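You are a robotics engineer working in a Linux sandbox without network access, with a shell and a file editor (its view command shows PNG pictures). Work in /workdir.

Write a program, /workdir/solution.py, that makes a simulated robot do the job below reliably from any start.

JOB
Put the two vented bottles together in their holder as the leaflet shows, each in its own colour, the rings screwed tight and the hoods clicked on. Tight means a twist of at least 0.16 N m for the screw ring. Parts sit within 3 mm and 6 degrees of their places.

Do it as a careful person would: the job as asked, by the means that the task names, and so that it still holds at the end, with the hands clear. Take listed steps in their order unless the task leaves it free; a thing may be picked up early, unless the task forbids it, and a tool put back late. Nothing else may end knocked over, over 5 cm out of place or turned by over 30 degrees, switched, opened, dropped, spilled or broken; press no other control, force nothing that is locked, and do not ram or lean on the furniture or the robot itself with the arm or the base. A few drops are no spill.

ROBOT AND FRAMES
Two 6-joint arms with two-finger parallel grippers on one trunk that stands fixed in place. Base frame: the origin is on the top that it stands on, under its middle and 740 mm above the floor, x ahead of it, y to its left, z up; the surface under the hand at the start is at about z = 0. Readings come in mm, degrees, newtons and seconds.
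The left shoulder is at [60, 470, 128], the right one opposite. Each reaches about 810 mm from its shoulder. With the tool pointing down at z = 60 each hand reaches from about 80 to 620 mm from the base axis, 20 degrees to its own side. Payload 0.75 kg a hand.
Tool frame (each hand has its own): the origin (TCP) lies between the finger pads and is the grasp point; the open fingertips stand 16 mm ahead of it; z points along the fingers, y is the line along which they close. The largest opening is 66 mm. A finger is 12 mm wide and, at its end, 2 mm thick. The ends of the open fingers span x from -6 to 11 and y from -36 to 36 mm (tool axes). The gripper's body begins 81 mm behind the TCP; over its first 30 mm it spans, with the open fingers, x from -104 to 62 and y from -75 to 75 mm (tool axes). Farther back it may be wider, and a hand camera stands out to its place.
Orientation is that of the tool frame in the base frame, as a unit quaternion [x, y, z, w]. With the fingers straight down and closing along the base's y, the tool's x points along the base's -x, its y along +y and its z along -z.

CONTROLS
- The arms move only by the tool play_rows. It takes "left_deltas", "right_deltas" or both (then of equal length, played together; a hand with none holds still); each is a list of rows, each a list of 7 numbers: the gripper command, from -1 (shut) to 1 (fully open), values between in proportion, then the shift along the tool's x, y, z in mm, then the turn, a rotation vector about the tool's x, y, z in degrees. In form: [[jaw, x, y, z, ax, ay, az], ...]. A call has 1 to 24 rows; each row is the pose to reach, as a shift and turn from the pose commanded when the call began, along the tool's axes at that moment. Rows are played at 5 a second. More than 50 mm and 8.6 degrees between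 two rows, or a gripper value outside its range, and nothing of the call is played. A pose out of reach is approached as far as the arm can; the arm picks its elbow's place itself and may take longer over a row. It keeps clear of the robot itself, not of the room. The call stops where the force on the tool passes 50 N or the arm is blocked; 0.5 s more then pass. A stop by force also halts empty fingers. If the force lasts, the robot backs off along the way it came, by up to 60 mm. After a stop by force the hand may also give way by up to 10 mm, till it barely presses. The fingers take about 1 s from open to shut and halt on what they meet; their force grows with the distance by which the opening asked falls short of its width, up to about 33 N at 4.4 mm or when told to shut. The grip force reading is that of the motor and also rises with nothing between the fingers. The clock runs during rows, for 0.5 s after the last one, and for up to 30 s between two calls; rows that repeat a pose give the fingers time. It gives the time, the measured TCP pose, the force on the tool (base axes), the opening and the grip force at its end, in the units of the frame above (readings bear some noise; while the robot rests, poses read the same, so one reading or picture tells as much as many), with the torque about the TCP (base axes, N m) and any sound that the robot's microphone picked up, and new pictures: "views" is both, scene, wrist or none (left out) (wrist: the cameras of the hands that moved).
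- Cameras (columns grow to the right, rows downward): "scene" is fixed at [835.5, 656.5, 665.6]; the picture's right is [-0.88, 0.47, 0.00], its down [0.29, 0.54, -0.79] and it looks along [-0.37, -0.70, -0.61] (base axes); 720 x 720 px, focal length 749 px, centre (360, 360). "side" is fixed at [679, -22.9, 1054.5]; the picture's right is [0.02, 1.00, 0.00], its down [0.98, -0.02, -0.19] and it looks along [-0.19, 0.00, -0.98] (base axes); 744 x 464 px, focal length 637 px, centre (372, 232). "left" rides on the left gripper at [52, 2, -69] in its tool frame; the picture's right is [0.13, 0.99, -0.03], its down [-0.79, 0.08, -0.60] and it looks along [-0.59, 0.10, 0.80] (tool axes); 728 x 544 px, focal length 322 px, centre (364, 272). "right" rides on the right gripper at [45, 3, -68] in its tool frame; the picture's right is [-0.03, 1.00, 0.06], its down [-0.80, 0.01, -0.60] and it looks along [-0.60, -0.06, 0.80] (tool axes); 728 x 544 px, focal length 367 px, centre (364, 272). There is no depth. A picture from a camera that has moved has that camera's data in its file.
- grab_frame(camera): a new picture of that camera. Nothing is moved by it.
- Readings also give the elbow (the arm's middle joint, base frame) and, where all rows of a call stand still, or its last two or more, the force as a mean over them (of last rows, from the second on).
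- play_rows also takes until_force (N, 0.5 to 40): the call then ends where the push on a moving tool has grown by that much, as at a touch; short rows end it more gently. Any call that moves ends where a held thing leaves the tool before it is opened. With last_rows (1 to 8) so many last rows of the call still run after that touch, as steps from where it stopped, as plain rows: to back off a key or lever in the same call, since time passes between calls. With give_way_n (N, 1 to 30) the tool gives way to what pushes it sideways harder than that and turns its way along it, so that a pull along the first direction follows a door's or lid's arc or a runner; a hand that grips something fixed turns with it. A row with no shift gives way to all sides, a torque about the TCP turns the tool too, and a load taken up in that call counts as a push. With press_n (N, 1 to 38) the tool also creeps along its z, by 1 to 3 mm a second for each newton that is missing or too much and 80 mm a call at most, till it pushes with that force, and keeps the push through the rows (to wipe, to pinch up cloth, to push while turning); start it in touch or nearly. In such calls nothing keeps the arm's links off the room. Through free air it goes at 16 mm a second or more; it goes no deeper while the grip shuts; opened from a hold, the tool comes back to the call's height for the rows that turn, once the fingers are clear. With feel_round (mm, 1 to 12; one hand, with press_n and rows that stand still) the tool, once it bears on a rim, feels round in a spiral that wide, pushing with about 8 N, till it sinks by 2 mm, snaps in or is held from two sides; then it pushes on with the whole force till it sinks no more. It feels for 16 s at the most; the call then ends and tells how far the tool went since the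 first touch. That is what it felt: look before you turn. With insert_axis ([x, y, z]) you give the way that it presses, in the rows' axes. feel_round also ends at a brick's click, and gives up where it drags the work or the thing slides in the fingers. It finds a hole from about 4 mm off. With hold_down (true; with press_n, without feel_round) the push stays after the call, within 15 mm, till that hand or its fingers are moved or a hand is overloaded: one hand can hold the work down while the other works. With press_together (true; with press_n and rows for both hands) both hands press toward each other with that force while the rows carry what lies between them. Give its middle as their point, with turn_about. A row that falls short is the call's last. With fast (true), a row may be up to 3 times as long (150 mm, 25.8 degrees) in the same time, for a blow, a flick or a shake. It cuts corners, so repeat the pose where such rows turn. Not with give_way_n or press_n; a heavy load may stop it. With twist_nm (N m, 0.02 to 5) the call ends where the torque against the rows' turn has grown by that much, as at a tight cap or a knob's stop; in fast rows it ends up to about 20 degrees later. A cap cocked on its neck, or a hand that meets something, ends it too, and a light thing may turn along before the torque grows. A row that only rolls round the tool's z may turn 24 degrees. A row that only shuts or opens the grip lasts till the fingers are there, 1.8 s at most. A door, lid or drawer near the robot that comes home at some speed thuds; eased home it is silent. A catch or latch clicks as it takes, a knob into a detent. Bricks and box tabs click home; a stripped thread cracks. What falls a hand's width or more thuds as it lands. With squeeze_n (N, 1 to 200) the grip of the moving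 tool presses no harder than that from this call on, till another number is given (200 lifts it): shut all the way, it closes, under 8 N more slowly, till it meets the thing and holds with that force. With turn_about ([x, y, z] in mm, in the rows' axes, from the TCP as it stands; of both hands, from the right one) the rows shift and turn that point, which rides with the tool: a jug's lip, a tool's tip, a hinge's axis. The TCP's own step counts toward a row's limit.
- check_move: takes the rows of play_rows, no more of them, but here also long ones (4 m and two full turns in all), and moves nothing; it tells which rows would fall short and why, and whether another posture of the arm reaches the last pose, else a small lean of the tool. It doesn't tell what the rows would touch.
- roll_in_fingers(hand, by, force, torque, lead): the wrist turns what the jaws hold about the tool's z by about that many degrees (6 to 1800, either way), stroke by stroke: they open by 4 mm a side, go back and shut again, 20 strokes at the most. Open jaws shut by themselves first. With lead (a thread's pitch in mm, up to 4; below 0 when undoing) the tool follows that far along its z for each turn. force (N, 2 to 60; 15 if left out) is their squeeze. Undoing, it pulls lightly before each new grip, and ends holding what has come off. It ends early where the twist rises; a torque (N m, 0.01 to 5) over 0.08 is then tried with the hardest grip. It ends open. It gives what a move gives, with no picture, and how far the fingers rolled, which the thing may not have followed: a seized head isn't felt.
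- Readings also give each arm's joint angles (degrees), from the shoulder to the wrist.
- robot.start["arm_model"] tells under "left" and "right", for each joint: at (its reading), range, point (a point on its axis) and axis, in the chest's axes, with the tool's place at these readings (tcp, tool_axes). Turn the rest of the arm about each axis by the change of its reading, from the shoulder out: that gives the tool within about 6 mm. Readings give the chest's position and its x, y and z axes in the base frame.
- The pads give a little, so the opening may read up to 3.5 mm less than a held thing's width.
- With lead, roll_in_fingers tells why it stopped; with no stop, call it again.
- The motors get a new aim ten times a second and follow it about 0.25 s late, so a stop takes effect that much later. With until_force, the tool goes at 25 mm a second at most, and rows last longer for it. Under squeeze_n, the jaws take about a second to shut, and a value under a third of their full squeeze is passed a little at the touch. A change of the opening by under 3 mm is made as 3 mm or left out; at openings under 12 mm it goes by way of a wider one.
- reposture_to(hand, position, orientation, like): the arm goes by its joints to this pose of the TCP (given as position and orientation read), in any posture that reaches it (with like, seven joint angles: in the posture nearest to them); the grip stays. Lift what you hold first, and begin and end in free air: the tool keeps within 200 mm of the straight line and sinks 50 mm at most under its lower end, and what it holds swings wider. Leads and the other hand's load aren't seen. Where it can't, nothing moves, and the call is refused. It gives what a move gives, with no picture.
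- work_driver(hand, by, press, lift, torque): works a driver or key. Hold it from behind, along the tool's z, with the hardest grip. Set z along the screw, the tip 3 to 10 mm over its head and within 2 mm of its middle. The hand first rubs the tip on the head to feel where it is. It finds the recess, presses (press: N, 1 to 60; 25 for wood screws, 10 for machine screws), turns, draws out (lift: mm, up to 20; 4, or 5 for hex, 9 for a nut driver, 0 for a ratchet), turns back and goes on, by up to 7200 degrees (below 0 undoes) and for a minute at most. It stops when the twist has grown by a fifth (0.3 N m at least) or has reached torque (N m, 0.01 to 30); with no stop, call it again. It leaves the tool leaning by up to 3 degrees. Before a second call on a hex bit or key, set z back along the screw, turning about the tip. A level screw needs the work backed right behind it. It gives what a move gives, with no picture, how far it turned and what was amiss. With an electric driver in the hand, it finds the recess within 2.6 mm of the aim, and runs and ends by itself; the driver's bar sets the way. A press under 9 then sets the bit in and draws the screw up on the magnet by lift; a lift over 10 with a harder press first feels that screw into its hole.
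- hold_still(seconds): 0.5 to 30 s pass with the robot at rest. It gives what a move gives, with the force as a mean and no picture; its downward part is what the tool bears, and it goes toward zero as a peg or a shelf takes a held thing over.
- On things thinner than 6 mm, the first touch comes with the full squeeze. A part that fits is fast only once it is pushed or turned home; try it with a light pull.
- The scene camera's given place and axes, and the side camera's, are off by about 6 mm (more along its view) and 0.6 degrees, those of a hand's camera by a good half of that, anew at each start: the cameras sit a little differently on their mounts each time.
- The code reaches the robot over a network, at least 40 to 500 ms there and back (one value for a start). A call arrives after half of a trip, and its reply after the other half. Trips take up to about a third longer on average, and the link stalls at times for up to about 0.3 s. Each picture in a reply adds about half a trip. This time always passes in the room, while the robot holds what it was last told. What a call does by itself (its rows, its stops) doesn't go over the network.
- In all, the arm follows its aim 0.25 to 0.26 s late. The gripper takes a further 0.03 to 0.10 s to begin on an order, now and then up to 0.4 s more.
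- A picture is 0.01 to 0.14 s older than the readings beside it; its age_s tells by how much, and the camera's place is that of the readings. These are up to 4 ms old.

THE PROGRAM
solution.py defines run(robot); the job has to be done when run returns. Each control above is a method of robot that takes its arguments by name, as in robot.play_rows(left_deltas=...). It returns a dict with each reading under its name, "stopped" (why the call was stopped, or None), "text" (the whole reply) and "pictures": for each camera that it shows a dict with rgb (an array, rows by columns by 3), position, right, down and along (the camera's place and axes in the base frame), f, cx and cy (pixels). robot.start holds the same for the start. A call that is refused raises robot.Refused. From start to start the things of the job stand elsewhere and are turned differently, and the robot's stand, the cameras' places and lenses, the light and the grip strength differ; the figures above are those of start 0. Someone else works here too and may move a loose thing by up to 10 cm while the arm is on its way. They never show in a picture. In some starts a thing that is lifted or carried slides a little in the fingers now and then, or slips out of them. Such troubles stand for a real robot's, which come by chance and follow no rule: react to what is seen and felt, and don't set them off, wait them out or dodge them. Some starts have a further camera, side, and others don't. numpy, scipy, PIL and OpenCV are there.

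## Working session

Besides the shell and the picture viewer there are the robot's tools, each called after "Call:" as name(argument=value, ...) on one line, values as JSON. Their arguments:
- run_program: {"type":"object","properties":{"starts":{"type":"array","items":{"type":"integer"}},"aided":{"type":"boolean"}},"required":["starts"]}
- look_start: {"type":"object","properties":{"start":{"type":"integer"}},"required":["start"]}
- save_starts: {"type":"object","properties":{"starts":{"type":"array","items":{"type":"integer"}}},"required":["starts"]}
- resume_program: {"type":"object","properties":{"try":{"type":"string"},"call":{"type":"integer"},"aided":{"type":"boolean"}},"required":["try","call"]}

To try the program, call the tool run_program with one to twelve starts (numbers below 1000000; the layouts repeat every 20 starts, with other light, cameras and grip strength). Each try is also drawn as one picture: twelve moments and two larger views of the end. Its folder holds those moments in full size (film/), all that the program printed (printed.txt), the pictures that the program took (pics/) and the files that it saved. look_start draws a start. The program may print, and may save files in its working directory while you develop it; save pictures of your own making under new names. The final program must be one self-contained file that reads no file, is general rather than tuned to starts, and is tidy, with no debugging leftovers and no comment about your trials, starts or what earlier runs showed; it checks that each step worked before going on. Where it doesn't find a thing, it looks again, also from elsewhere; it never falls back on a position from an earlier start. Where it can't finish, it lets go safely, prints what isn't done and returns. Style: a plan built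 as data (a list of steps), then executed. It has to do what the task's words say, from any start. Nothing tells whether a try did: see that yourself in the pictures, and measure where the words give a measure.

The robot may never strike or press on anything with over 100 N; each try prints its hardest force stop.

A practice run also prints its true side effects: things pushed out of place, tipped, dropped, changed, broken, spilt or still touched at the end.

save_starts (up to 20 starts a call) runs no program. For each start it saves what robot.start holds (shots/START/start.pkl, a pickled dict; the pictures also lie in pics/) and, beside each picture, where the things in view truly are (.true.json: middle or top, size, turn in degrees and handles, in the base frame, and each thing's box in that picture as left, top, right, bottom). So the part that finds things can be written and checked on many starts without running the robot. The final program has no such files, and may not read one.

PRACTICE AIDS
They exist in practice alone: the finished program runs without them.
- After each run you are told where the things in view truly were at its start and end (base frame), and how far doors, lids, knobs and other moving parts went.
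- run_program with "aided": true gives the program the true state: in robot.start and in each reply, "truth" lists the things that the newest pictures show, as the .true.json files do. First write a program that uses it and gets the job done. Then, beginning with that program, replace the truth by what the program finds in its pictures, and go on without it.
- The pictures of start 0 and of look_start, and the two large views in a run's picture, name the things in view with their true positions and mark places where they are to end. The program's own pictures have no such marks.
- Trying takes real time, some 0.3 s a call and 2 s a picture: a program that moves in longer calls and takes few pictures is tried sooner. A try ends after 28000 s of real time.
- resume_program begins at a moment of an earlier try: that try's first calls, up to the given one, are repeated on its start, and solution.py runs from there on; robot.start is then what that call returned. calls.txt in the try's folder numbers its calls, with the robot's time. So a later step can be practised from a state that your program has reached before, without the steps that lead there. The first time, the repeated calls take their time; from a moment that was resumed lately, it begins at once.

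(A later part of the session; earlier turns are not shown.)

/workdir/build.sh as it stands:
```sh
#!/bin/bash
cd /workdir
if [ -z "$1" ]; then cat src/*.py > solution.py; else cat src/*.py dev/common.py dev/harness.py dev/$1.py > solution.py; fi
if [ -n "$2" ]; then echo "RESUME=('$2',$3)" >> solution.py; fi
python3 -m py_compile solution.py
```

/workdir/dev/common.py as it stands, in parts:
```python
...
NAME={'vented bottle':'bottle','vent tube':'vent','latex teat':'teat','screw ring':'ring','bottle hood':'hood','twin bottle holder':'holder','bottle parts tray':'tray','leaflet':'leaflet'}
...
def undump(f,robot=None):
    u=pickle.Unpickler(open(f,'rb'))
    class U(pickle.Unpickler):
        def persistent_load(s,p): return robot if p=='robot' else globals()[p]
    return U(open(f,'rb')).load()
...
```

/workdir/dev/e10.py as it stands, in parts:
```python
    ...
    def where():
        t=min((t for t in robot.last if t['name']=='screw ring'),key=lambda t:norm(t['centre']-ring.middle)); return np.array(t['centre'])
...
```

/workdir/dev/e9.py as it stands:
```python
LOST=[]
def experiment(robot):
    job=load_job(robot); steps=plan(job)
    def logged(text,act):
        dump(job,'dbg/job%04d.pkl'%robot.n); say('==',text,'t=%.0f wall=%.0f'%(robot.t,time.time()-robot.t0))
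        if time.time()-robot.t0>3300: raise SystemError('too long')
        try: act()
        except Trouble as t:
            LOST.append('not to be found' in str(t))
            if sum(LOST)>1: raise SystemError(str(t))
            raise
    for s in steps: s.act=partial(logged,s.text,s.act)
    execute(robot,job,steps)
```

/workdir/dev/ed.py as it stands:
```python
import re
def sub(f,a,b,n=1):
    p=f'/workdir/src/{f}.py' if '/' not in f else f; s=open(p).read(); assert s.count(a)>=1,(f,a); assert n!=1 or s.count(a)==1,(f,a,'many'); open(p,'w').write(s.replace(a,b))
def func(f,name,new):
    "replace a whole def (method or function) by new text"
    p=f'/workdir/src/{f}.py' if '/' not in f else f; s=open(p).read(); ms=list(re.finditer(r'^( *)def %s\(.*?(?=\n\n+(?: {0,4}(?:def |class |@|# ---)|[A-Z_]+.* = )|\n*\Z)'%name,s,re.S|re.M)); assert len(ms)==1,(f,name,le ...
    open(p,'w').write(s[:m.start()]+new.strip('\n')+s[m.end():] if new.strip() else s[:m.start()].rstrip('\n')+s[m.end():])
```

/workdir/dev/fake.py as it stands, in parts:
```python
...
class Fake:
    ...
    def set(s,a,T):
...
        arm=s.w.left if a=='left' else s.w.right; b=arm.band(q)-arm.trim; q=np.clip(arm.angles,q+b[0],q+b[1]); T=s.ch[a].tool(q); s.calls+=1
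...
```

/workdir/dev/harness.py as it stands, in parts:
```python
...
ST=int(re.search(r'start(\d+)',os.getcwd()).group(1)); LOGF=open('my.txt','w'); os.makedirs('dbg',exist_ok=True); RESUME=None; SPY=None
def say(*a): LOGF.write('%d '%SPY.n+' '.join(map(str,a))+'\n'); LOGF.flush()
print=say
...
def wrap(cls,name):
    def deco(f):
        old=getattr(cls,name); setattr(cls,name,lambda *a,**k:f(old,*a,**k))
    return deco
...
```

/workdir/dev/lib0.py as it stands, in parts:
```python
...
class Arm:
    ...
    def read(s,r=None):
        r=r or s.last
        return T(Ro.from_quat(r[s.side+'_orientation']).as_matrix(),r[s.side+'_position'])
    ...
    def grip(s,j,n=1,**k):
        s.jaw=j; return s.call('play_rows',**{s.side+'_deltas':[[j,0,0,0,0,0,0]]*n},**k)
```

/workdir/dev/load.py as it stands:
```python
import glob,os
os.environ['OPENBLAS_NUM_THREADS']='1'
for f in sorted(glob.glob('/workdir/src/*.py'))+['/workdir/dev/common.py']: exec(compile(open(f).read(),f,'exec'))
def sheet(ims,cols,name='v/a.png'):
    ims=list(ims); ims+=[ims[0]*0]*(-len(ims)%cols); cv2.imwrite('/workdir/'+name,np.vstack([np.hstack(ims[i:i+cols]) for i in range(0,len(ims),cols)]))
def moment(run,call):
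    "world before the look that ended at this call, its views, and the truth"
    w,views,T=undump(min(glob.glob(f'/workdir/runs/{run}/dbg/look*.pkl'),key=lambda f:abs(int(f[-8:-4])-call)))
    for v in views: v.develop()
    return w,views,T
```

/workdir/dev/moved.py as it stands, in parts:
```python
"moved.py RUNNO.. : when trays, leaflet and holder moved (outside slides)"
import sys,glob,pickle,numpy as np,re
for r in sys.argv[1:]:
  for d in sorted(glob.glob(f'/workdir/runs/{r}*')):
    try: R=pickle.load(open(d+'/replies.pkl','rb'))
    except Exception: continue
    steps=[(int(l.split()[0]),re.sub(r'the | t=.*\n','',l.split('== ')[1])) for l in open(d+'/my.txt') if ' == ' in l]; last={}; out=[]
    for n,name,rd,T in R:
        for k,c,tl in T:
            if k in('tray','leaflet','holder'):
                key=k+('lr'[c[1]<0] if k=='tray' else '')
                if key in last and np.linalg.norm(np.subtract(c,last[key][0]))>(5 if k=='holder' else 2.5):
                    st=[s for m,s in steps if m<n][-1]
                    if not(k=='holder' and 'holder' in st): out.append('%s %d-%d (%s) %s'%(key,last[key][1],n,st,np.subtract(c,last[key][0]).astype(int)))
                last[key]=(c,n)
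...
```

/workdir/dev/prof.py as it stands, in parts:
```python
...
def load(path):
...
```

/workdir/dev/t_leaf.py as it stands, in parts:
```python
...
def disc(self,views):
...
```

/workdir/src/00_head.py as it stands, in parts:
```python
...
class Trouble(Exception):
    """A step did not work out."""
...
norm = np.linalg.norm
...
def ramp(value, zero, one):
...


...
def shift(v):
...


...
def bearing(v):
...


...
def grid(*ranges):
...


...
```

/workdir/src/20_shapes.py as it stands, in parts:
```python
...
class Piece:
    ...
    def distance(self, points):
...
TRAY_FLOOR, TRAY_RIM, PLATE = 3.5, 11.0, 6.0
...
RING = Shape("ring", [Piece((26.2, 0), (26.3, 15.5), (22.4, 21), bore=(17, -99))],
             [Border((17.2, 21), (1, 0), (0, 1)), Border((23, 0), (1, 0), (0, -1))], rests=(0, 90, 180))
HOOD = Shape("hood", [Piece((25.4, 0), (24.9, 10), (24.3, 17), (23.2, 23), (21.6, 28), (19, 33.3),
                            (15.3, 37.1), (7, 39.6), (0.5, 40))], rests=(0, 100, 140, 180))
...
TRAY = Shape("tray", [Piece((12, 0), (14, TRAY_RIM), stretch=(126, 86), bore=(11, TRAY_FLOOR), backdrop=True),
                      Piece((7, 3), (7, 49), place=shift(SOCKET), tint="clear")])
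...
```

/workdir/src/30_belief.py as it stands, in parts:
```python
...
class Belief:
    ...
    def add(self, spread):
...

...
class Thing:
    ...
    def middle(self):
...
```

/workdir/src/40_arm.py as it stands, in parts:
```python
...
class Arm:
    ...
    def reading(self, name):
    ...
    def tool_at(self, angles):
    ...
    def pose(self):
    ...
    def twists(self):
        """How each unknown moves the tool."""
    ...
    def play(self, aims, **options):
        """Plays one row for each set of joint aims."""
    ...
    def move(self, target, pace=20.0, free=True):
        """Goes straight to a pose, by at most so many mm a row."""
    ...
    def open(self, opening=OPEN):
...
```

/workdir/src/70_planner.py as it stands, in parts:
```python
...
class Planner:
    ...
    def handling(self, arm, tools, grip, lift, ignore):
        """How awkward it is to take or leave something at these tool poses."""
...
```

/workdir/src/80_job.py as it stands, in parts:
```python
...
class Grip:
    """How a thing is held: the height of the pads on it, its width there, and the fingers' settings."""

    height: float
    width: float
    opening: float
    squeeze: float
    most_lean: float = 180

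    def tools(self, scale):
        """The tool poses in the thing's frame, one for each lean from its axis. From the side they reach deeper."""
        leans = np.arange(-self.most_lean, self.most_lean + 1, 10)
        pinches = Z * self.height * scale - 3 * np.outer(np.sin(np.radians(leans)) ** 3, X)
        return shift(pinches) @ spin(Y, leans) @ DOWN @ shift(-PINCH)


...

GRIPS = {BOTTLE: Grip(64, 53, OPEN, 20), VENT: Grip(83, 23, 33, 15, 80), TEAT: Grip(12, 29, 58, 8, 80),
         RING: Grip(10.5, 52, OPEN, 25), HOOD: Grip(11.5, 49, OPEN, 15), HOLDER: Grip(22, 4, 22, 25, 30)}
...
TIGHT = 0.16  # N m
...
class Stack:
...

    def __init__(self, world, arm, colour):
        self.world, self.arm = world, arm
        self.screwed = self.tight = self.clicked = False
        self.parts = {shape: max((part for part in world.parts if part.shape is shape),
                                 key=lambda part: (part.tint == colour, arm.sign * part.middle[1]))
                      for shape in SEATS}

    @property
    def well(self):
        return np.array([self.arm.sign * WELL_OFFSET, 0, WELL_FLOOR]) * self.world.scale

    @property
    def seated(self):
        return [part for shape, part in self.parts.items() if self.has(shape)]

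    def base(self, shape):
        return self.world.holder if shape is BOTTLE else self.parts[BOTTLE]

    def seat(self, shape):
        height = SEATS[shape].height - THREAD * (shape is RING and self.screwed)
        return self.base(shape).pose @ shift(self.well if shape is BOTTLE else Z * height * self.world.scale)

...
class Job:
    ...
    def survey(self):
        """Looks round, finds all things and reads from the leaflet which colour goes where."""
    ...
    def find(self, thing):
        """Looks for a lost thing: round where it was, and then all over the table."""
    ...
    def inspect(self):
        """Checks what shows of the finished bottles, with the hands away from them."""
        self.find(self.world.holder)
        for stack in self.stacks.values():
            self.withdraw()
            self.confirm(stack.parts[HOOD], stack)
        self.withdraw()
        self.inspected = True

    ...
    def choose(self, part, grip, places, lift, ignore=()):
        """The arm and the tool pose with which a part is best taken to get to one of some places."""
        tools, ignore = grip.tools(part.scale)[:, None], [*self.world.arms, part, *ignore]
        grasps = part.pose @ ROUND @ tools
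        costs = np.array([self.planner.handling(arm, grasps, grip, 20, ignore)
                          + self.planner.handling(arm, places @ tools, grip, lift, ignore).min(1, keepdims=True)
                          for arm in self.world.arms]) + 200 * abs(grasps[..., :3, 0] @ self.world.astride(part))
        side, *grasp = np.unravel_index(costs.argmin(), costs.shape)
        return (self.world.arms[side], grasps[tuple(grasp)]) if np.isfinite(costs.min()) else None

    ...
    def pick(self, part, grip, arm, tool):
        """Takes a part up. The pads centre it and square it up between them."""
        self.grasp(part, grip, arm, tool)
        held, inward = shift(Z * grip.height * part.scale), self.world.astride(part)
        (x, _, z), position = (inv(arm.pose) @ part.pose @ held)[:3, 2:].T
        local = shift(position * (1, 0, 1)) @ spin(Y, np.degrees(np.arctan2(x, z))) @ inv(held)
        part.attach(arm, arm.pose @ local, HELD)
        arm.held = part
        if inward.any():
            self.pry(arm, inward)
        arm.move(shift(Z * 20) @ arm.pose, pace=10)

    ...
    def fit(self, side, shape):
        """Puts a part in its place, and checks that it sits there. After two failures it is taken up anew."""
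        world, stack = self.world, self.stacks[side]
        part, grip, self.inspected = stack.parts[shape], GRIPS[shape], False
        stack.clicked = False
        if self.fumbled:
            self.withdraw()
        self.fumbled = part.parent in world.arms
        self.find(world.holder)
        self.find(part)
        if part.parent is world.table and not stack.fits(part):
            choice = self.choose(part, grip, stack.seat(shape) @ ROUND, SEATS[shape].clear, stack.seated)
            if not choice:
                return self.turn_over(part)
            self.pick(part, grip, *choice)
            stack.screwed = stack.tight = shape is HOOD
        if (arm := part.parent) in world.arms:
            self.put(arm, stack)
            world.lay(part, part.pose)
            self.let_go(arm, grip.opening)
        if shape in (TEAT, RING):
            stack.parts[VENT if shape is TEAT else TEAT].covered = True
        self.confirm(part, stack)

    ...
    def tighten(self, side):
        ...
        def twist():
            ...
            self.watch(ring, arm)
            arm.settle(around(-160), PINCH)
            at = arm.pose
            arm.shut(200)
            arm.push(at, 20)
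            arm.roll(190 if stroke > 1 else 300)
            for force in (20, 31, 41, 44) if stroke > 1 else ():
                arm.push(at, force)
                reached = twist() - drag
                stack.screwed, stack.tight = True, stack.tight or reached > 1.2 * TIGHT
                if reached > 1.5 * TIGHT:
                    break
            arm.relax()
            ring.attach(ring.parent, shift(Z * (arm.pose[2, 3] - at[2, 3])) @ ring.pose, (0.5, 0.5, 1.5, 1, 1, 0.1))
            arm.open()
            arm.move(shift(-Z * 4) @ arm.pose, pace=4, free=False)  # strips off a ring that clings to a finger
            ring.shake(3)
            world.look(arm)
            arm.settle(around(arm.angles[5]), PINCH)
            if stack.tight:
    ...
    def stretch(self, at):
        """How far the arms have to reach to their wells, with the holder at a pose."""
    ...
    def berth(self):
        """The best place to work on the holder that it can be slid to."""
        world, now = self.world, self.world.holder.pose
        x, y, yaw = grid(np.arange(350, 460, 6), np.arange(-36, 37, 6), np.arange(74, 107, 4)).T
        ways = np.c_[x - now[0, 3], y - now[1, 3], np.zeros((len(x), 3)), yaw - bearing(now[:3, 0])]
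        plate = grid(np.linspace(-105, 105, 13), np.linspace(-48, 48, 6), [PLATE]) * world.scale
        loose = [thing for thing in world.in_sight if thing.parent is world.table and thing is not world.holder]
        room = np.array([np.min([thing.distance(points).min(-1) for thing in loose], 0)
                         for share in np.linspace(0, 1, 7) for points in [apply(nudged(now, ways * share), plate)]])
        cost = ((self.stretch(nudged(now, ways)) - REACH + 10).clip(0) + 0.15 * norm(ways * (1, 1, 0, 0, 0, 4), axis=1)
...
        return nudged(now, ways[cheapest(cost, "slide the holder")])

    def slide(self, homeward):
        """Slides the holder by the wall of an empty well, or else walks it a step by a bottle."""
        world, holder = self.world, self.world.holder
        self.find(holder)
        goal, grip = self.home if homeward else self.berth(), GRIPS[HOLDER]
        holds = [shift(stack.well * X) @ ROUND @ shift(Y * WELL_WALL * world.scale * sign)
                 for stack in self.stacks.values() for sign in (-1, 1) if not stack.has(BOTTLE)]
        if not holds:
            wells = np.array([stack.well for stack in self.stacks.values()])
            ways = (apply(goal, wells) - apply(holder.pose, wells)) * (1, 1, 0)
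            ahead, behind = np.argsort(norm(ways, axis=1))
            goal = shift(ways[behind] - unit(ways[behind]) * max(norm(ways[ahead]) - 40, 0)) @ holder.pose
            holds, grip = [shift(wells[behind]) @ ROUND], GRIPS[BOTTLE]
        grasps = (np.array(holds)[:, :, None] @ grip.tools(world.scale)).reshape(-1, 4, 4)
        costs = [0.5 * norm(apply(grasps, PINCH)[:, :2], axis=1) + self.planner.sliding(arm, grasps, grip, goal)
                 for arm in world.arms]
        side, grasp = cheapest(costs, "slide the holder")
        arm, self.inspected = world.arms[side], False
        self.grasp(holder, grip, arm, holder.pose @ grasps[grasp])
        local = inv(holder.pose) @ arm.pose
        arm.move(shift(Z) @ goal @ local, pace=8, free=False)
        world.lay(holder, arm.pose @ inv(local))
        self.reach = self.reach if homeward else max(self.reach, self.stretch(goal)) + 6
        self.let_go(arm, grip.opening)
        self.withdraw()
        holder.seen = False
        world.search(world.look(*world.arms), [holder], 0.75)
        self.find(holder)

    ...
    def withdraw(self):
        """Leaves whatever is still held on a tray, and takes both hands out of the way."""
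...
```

View /workdir/v/a.png

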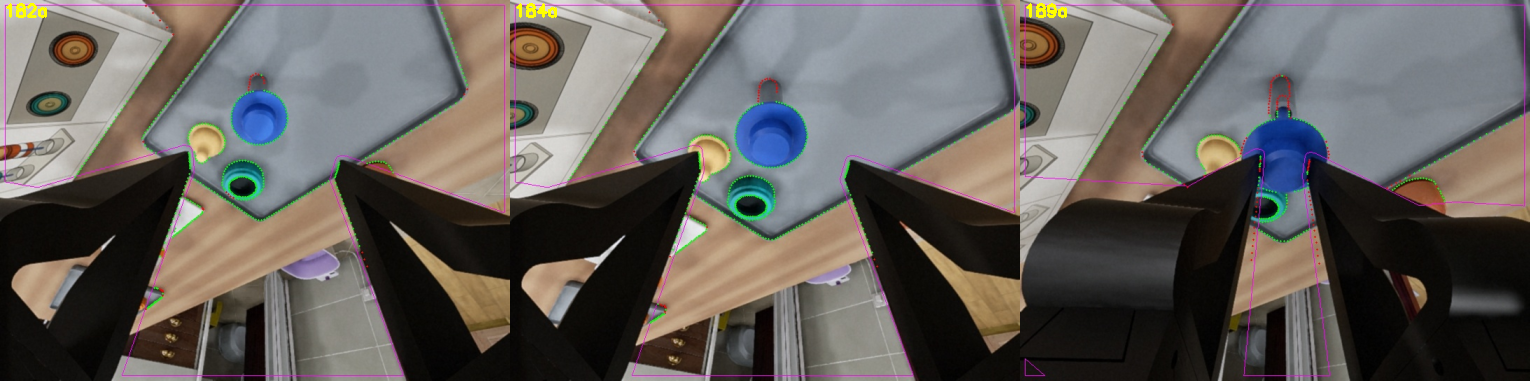

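```bash
cd /workdir && python3 - <<'E'
import sys; sys.path.insert(0,'dev')
from ed import *
sub('80_job',"    most_lean: float = 180\n","    most_lean: float = 180\n    lift: float = 20\n")
sub('80_job',"VENT: Grip(83, 23, 33, 15, 80)","VENT: Grip(83, 23, 33, 15, 80, lift=58)")
sub('80_job',"self.planner.handling(arm, grasps, grip, 20, ignore)","self.planner.handling(arm, grasps, grip, grip.lift, ignore)")
sub('80_job',"arm.move(shift(Z * 20) @ arm.pose, pace=10)","arm.move(shift(Z * grip.lift) @ arm.pose, pace=10)")
E
python3 - <<'E'
exec(open('dev/load.py').read())
for run,ns in (('020_start29',(48,69,84)),('020_start33',(48,)),('020_start28',(127,))):
  R=pickle.load(open(f'/workdir/runs/{run}/replies.pkl','rb'))
  for n in ns:
    f=min(glob.glob(f'/workdir/runs/{run}/dbg/job*.pkl'),key=lambda f:abs(int(f[-8:-4])-n)); job=undump(f)
    w=job.world; h=w.holder.pose
    b=job.berth(); print(f[-8:],h[:3,3].round(), bearing(h[:3,0]).round(), job.stretch(h).round(),'berth',b[:3,3].round(), bearing(b[:3,0]).round(), job.stretch(b).round(),'leaflet',w.leaflet.seen,w.leaflet.middle.round(),bearing(w.leaflet.pose[:3,0]).round(),[t.seen for t in w.trays],[c for k,c,t in R[n-1][3] if k=='leaflet'])
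E
grep -c 'LOST lea' runs/020_*/my.txt; grep -c 'LOST tra' runs/020_*/my.txt;  python3 - <<'E'
exec(open('/workdir/dev/load.py').read())
for d in sorted(glob.glob('/workdir/runs/020_start*')):
    o=[]
    for f in sorted(glob.glob(d+'/dbg/job*.pkl'))[1:]:
        w=undump(f).world; o.append(''.join(t.shape.name[0].upper() if t.shape is TRAY else t.shape.name[0] for t in w.things if not t.seen) or '.')
    print(d[-2:],*o)
E
```

```text
0048.pkl [478.0 -18.0  -0.0] 96.0 597.0 berth [404.0  -6.0  -0.0] 98.0 538.0 leaflet True [253.0 -62.0 131.0] 96.0 [True, True] [[252.0, -62.0, 128.0]]
0069.pkl [415.0  -2.0  -1.0] 101.0 551.0 berth [386.0 -12.0  -1.0] 102.0 530.0 leaflet True [253.0 -62.0 131.0] 96.0 [True, True] [[252.0, -62.0, 128.0]]
0092.pkl [395.0  -8.0   0.0] 101.0 533.0 berth [386.0  -6.0   0.0] 102.0 530.0 leaflet True [252.0 -62.0 132.0] 96.0 [True, True] [[246.0, -64.0, 128.0]]
0048.pkl [455.0 -50.0  -1.0] 85.0 612.0 berth [392.0 -18.0  -1.0] 86.0 547.0 leaflet True [233.0 -47.0 131.0] 85.0 [True, True] [[231.0, -45.0, 126.0]]
0127.pkl [418.0 -74.0  -0.0] 85.0 611.0 berth [374.0  -6.0  -0.0] 86.0 529.0 leaflet True [191.0 -77.0 131.0] 84.0 [True, True] [[193.0, -27.0, 127.0]]
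runs/020_start21/my.txt:0
runs/020_start25/my.txt:0
runs/020_start26/my.txt:0
runs/020_start27/my.txt:0
runs/020_start28/my.txt:0
runs/020_start29/my.txt:0
runs/020_start30/my.txt:0
runs/020_start31/my.txt:0
runs/020_start32/my.txt:0
runs/020_start33/my.txt:0
runs/020_start21/my.txt:0
runs/020_start25/my.txt:0
runs/020_start26/my.txt:0
runs/020_start27/my.txt:0
runs/020_start28/my.txt:0
runs/020_start29/my.txt:0
runs/020_start30/my.txt:0
runs/020_start31/my.txt:0
runs/020_start32/my.txt:0
runs/020_start33/my.txt:0
21 . . . . . . Trt Tr T T T T T T T T T
25 . . . . . . . .
26 . . . . . . . . . . . . . . . . . .
27 . . . . . v . . . r . . . . . . . . .
28 . . . . . . t t . . . . . . . . . . .
29 . . . . . . . . . . . . . . . . . . .
30 . . . h h h h h h h h h h h h h . . .
31 . . . . . . . . . . l l Tl
32 . . . . . . . . . . . . . . . . . . . . .
33 . . . . . . . . . . . . . . . . . . .
```

```bash
cd /workdir
python3 - <<'E'
import sys; sys.path.insert(0,'dev')
from ed import *
sub('80_job',"        self.screwed = self.tight = self.clicked = False\n","        self.twists, self.clicked = [], False\n")
sub('80_job','''    def base(self, shape):''','''    @property
    def tight(self):
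        """Whether the twist on the ring was read once well above what is asked, or often just above it."""
        return ramp(np.array(self.twists), TIGHT, 1.25 * TIGHT).sum() >= 1

    def base(self, shape):''')
sub('80_job',"(shape is RING and self.screwed)","(shape is RING and bool(self.twists))")
sub('80_job',"            stack.screwed = stack.tight = shape is HOOD\n","            stack.twists = stack.twists if shape is HOOD else []\n")
sub('80_job','''                reached = twist() - drag
                stack.screwed, stack.tight = True, stack.tight or reached > 1.2 * TIGHT
                if reached > 1.5 * TIGHT:
''','''                stack.twists.append(twist() - drag)
                if stack.twists[-1] > 1.5 * TIGHT:
''')
sub('80_job','''        plate = grid(np.linspace(-105, 105, 13), np.linspace(-48, 48, 6), [PLATE]) * world.scale
''','''        plate = grid(np.linspace(-105, 105, 13), np.linspace(-48, 48, 6), [2]) * world.scale
''')
sub('80_job','''        room = np.array([np.min([thing.distance(points).min(-1) for thing in loose], 0)
''','''        room = np.array([[thing.distance(points).min(-1) for thing in loose]
''')
sub('80_job','''                + (14 - room[-1]).clip(0) + np.where(room.min(0) > np.minimum(room[0] - 1, 6), 0, np.inf))
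''','''                + ((14 - room[-1]).clip(0) + np.where(room.min(0) > np.minimum(room[0] - 1, 6), 0, np.inf)).sum(0))
''')
sub('80_job','''        self.find(holder)
        goal, grip =''','''        self.withdraw()
        self.find(holder)
        goal, grip =''')
E
cat dev/e9.py > dev/e13.py; cat >> dev/e13.py <<'E'
RNG=np.random.default_rng(ST); DROPS={(ST%10),(ST*3+5)%10}; CARRY=[0]; DONE=set()
@wrap(Arm,'follow')
def _(old,a,path,free=True):
    p=a.held
    if p and id(p) not in DONE and norm(a.tool_at(path[-1])[:2,3]-a.pose[:2,3])>60:
        DONE.add(id(p)); CARRY[0]+=1
        if CARRY[0]-1 in DROPS:
            k=int(RNG.uniform(.05,.8)*len(path))+1; old(a,path[:k],False); w=a.reading('width'); say('DROP',p,p.middle.round())
            a.open(min(66,w+10)); a.play([a.aim]*3); a.opening=0; a.play([a.aim]*8)
            say('DROPPED',[(t['centre'],t['tilt']) for t in SPY.last if NAME.get(t['name'])==p.shape.name]); a.aim_known=False
            raise Trouble('the held thing left the tool')
    old(a,path,free)
E
grep -n "screwed\|\.tight\|slides" dev/fake.py; cat dev/fake.py | head -60
```

```text
"planner-only dry run on the saved layouts: no vision, ideal arms"
from load import *
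sys.path.insert(0,'/workdir'); import tr,re
class Fake:
    class Refused(Exception): pass
    def __init__(s,st):
        s.start=tr.start(st); s.r={k:v for k,v in s.start.items() if k!='pictures'}; s.r['text']=''; s.r['stopped']=None; s.rows=s.calls=0
        s.ch={a:Chain(s.start['arm_model'][a],np.array(s.start['chest position'])) for a in('left','right')}
        s.cmd={a:s.ch[a].tool(s.ch[a].from_reading(s.r[a+'_joint angles'])) for a in s.ch}
    def set(s,a,T):
        s.cmd[a]=T; q=s.ch[a].solve(T); assert norm(gap(s.ch[a].tool(q),T))<1.5,'reach'; assert (q>s.ch[a].low).all() and (q<s.ch[a].high).all(),('limits',q)
        arm=s.w.left if a=='left' else s.w.right; b=arm.band(q)-arm.trim; q=np.clip(arm.angles,q+b[0],q+b[1]); T=s.ch[a].tool(q); s.calls+=1
        s.r=dict(s.r); s.r[a+'_position']=T[:3,3]; s.r[a+'_orientation']=Rotation.from_matrix(T[:3,:3]).as_quat(); s.r[a+'_joint angles']=s.ch[a].to_reading(q); s.r[a+'_ft_torque']=[0,0,.3*(arm.opening==0)]; return s.r
    def reposture_to(s,hand,position,orientation,like): return s.set(hand,pose(Rotation.from_quat(orientation).as_matrix(),position))
    def play_rows(s,**k):
        for a in s.ch:
            if a+'_deltas' not in k: continue
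            R=np.array(k[a+'_deltas']); P=np.r_[[np.eye(4)],pose(rot(R[:,4:]),R[:,1:4])]; d=inv(P[:-1])@P[1:]; s.rows+=len(R); assert len(R)<=24
            assert norm(d[:,:3,3],axis=1).max()<50; rv=rotvec(d); assert ((norm(rv,axis=1)<8.6)|((norm(rv[:,:2],axis=1)<.01)&(abs(rv[:,2])<24))).all(),rv
            s.set(a,s.cmd[a]@P[-1]); s.r[a+'_width']=(R[-1,0]+1)*33 if R[-1,0]>-1 else s.width
        return s.r
def setup(st,seed=0):
    rng=np.random.default_rng(st+100*seed); r=Fake(st); job=Job(r); w=r.w=job.world; T=tr.truth(st); r.looks=0
    tray=[t for t in T if 'tray' in t['name']][0]; sc=tray['size'][0]/280; w.belief.value[w.scale_block]=sc-.98; z0=w.belief.value[w.table.block[0]]=tray['centre'][2]-24.5*sc; w.belief.mean=w.belief.value.copy()
    for name in ('tray','holder','leaflet','bottle','vent','teat','ring','hood'):
        ts=sorted((t for t in T if NAME.get(t['name'])==name),key=lambda t:-t['centre'][1]); xs=[x for x in w.things if x.shape.name==name]
        if len(ts)!=len(xs): return None
        if name!='tray' and rng.random()<.5: xs=xs[::-1]
        for t,x in zip(ts,xs):
            yaw=t['yaw'] if name=='tray' else t['yaw']%180 if not x.shape.round else rng.random()*360
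            at=shift(t['centre'])@spin(Z,yaw)@spin(Y,t['tilt'])@shift(-x.shape.middle*x.scale)
            if t['tilt']>30: at[2,3]+=z0-x.points(at)[:,2].min()+min(3.5,w.floor(x.points(at)[-1:])[0])
            w.lay(x,at)
    def look(*arms): r.looks+=len(arms); [setattr(x,'evidence',Evidence(1,1)) for x in w.things]; return []
    w.look=look
    def search(views,things,*a,**k):
        for x in things: x.seen=True
    w.search=search; circle=job.planner.circle; job.planner.circle=lambda *a,**k:circle(*a,**k) or [0]
    ci=job.close_in
    def close_in(thing,grip,arm,tool): r.width=grip.width*sc; ci(thing,grip,arm,tool); r.notes.append('%s:%s%.0f'%(thing.shape.name[:3],arm.side[0],180-tilt(tool)))
    job.close_in=close_in; r.notes=[]; lg=job.let_go
    def let_go(arm,*a): r.notes[-1]+='>%.0f'%(180-tilt(arm.pose)); arm.heard='snap'*(arm.opening==14); return lg(arm,*a)
    job.let_go=let_go
    for a in w.arms: a.jump(lookout(a,-1))
    job.stacks={a.side:Stack(w,a,c) for a,c in zip(w.arms,COLOURS[::-1])}
    job.confirm=lambda p,s:p.attach(s.base(p.shape),s.seat(p.shape),np.ones(6)); job.home=w.holder.pose; sl=job.slide
    def slide(homeward):
        a=w.holder.pose; sl(homeward); b=w.holder.pose
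        if homeward:
            W=np.array([s.well for s in job.stacks.values()]); i=norm(apply(job.home,W)-apply(a,W),axis=1).argmax(); p,q=apply(b,W[i]),apply(a,W[1-i]); d=unit(p-q)*np.sign(W[i,0])
            w.lay(w.holder,shift(p-d*W[i,0])@spin(Z,bearing(d))); r.notes[-1]+='H'
    job.slide=slide
    return r,job
if __name__=='__main__':
    out=sys.stdout; sys.stdout=open(os.devnull,'w'); pr=lambda *a:print(*a,file=out,flush=True); Arm.push=lambda *a:0
    for st in map(int,sys.argv[2:]):
        o=setup(st,int(sys.argv[1]))
        if not o: pr(st,'incomplete truth'); continue
        r,job=o; t=time.time(); h0=job.world.holder.pose
        for s in plan(job):
```

```bash
cd /workdir/dev && (python3 fake.py 1 0 1 2 3 4 5 6 7 8 9 > /tmp/a.txt 2>&1 &  python3 fake.py 1 10 11 12 13 14 15 16 17 18 19 > /tmp/b.txt 2>&1; wait); cat /tmp/a.txt /tmp/b.txt | cut -c1-260 | tail -45
```

```text
Traceback (most recent call last):
  File "/workdir/dev/fake.py", line 57, in <module>
    o=setup(st,int(sys.argv[1]))
  File "/workdir/dev/fake.py", line 23, in setup
    rng=np.random.default_rng(st+100*seed); r=Fake(st); job=Job(r); w=r.w=job.world; T=tr.truth(st); r.looks=0
                                              ~~~~^^^^
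  File "/workdir/dev/fake.py", line 7, in __init__
    s.start=tr.start(st); s.r={k:v for k,v in s.start.items() if k!='pictures'}; s.r['text']=''; s.r['stopped']=None; s.rows=s.calls=0
            ~~~~~~~~^^^^
  File "/workdir/tr.py", line 8, in start
    def start(s): return pickle.load(open(f'shots/{s}/start.pkl','rb'))
                                     ~~~~^^^^^^^^^^^^^^^^^^^^^^^^^^^^^
FileNotFoundError: [Errno 2] No such file or directory: 'shots/0/start.pkl'
Traceback (most recent call last):
  File "/workdir/dev/fake.py", line 57, in <module>
    o=setup(st,int(sys.argv[1]))
  File "/workdir/dev/fake.py", line 23, in setup
    rng=np.random.default_rng(st+100*seed); r=Fake(st); job=Job(r); w=r.w=job.world; T=tr.truth(st); r.looks=0
                                              ~~~~^^^^
  File "/workdir/dev/fake.py", line 7, in __init__
    s.start=tr.start(st); s.r={k:v for k,v in s.start.items() if k!='pictures'}; s.r['text']=''; s.r['stopped']=None; s.rows=s.calls=0
            ~~~~~~~~^^^^
  File "/workdir/tr.py", line 8, in start
    def start(s): return pickle.load(open(f'shots/{s}/start.pkl','rb'))
                                     ~~~~^^^^^^^^^^^^^^^^^^^^^^^^^^^^^
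FileNotFoundError: [Errno 2] No such file or directory: 'shots/10/start.pkl'
```

```bash
cd /workdir && (python3 dev/fake.py 1 0 1 2 3 4 5 6 7 8 9 > /tmp/a.txt 2>&1 &  python3 dev/fake.py 1 10 11 12 13 14 15 16 17 18 19 > /tmp/b.txt 2>&1; wait); cat /tmp/a.txt /tmp/b.txt | cut -c1-260 | tail -45
```

```text
0 6s rob521s c225 l110 slid 0->537
1 7s rob547s c237 l114 slid 24->529
2 8s rob568s c246 l118 slid 19->546 ven:l15>69 hol:r10>10H
3 7s rob569s c246 l118 slid 20->555 ven:l36>50 hol:r10>10H
4 7s rob548s c243 l118 slid 16->552 hol:l20>20H
5 incomplete truth
6 8s rob568s c243 l118 slid 38->568 ven:l6>80 hol:l10>10H
7 10s rob655s c277 l127 slid 9->583 bot:r40>38 ven:l12>54 ven:l16>59 hol:l10>10H hol:r10>10H
8 8s rob611s c260 l122 slid 8->595 ven:l16>59 hol:l10>10H hol:r0>0H
9 8s rob594s c256 l122 slid 12->582 hol:l20>20H hol:r20>20H
10 7s rob555s c242 l118 slid 33->559 ven:l3>80 hol:l10>10H
11 7s rob538s c238 l114 slid 26->528 ven:l6>70
12 incomplete truth
13 8s rob585s c252 l122 slid 13->606 ven:l19>69 hol:r10>10H hol:l20>20H
14 incomplete truth
15 8s rob610s c260 l126 slid 11->621 ven:l38>39 hol:r10>10H hol:l20>20H hol:r10>10H
16 7s rob547s c240 l118 slid 29->565 hol:l10>10H
17 8s rob583s c252 l122 slid 12->589 hol:r10>10H hol:l10>10H
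18 7s rob571s c247 l118 slid 32->573 ven:l37>49 hol:r20>20H
19 10s rob672s c280 l127 slid 23->601 ven:l16>60 hol:r10>10H hol:l20>20H
```

```bash
cd /workdir && ./build.sh e13
```

```text
(no output)
```

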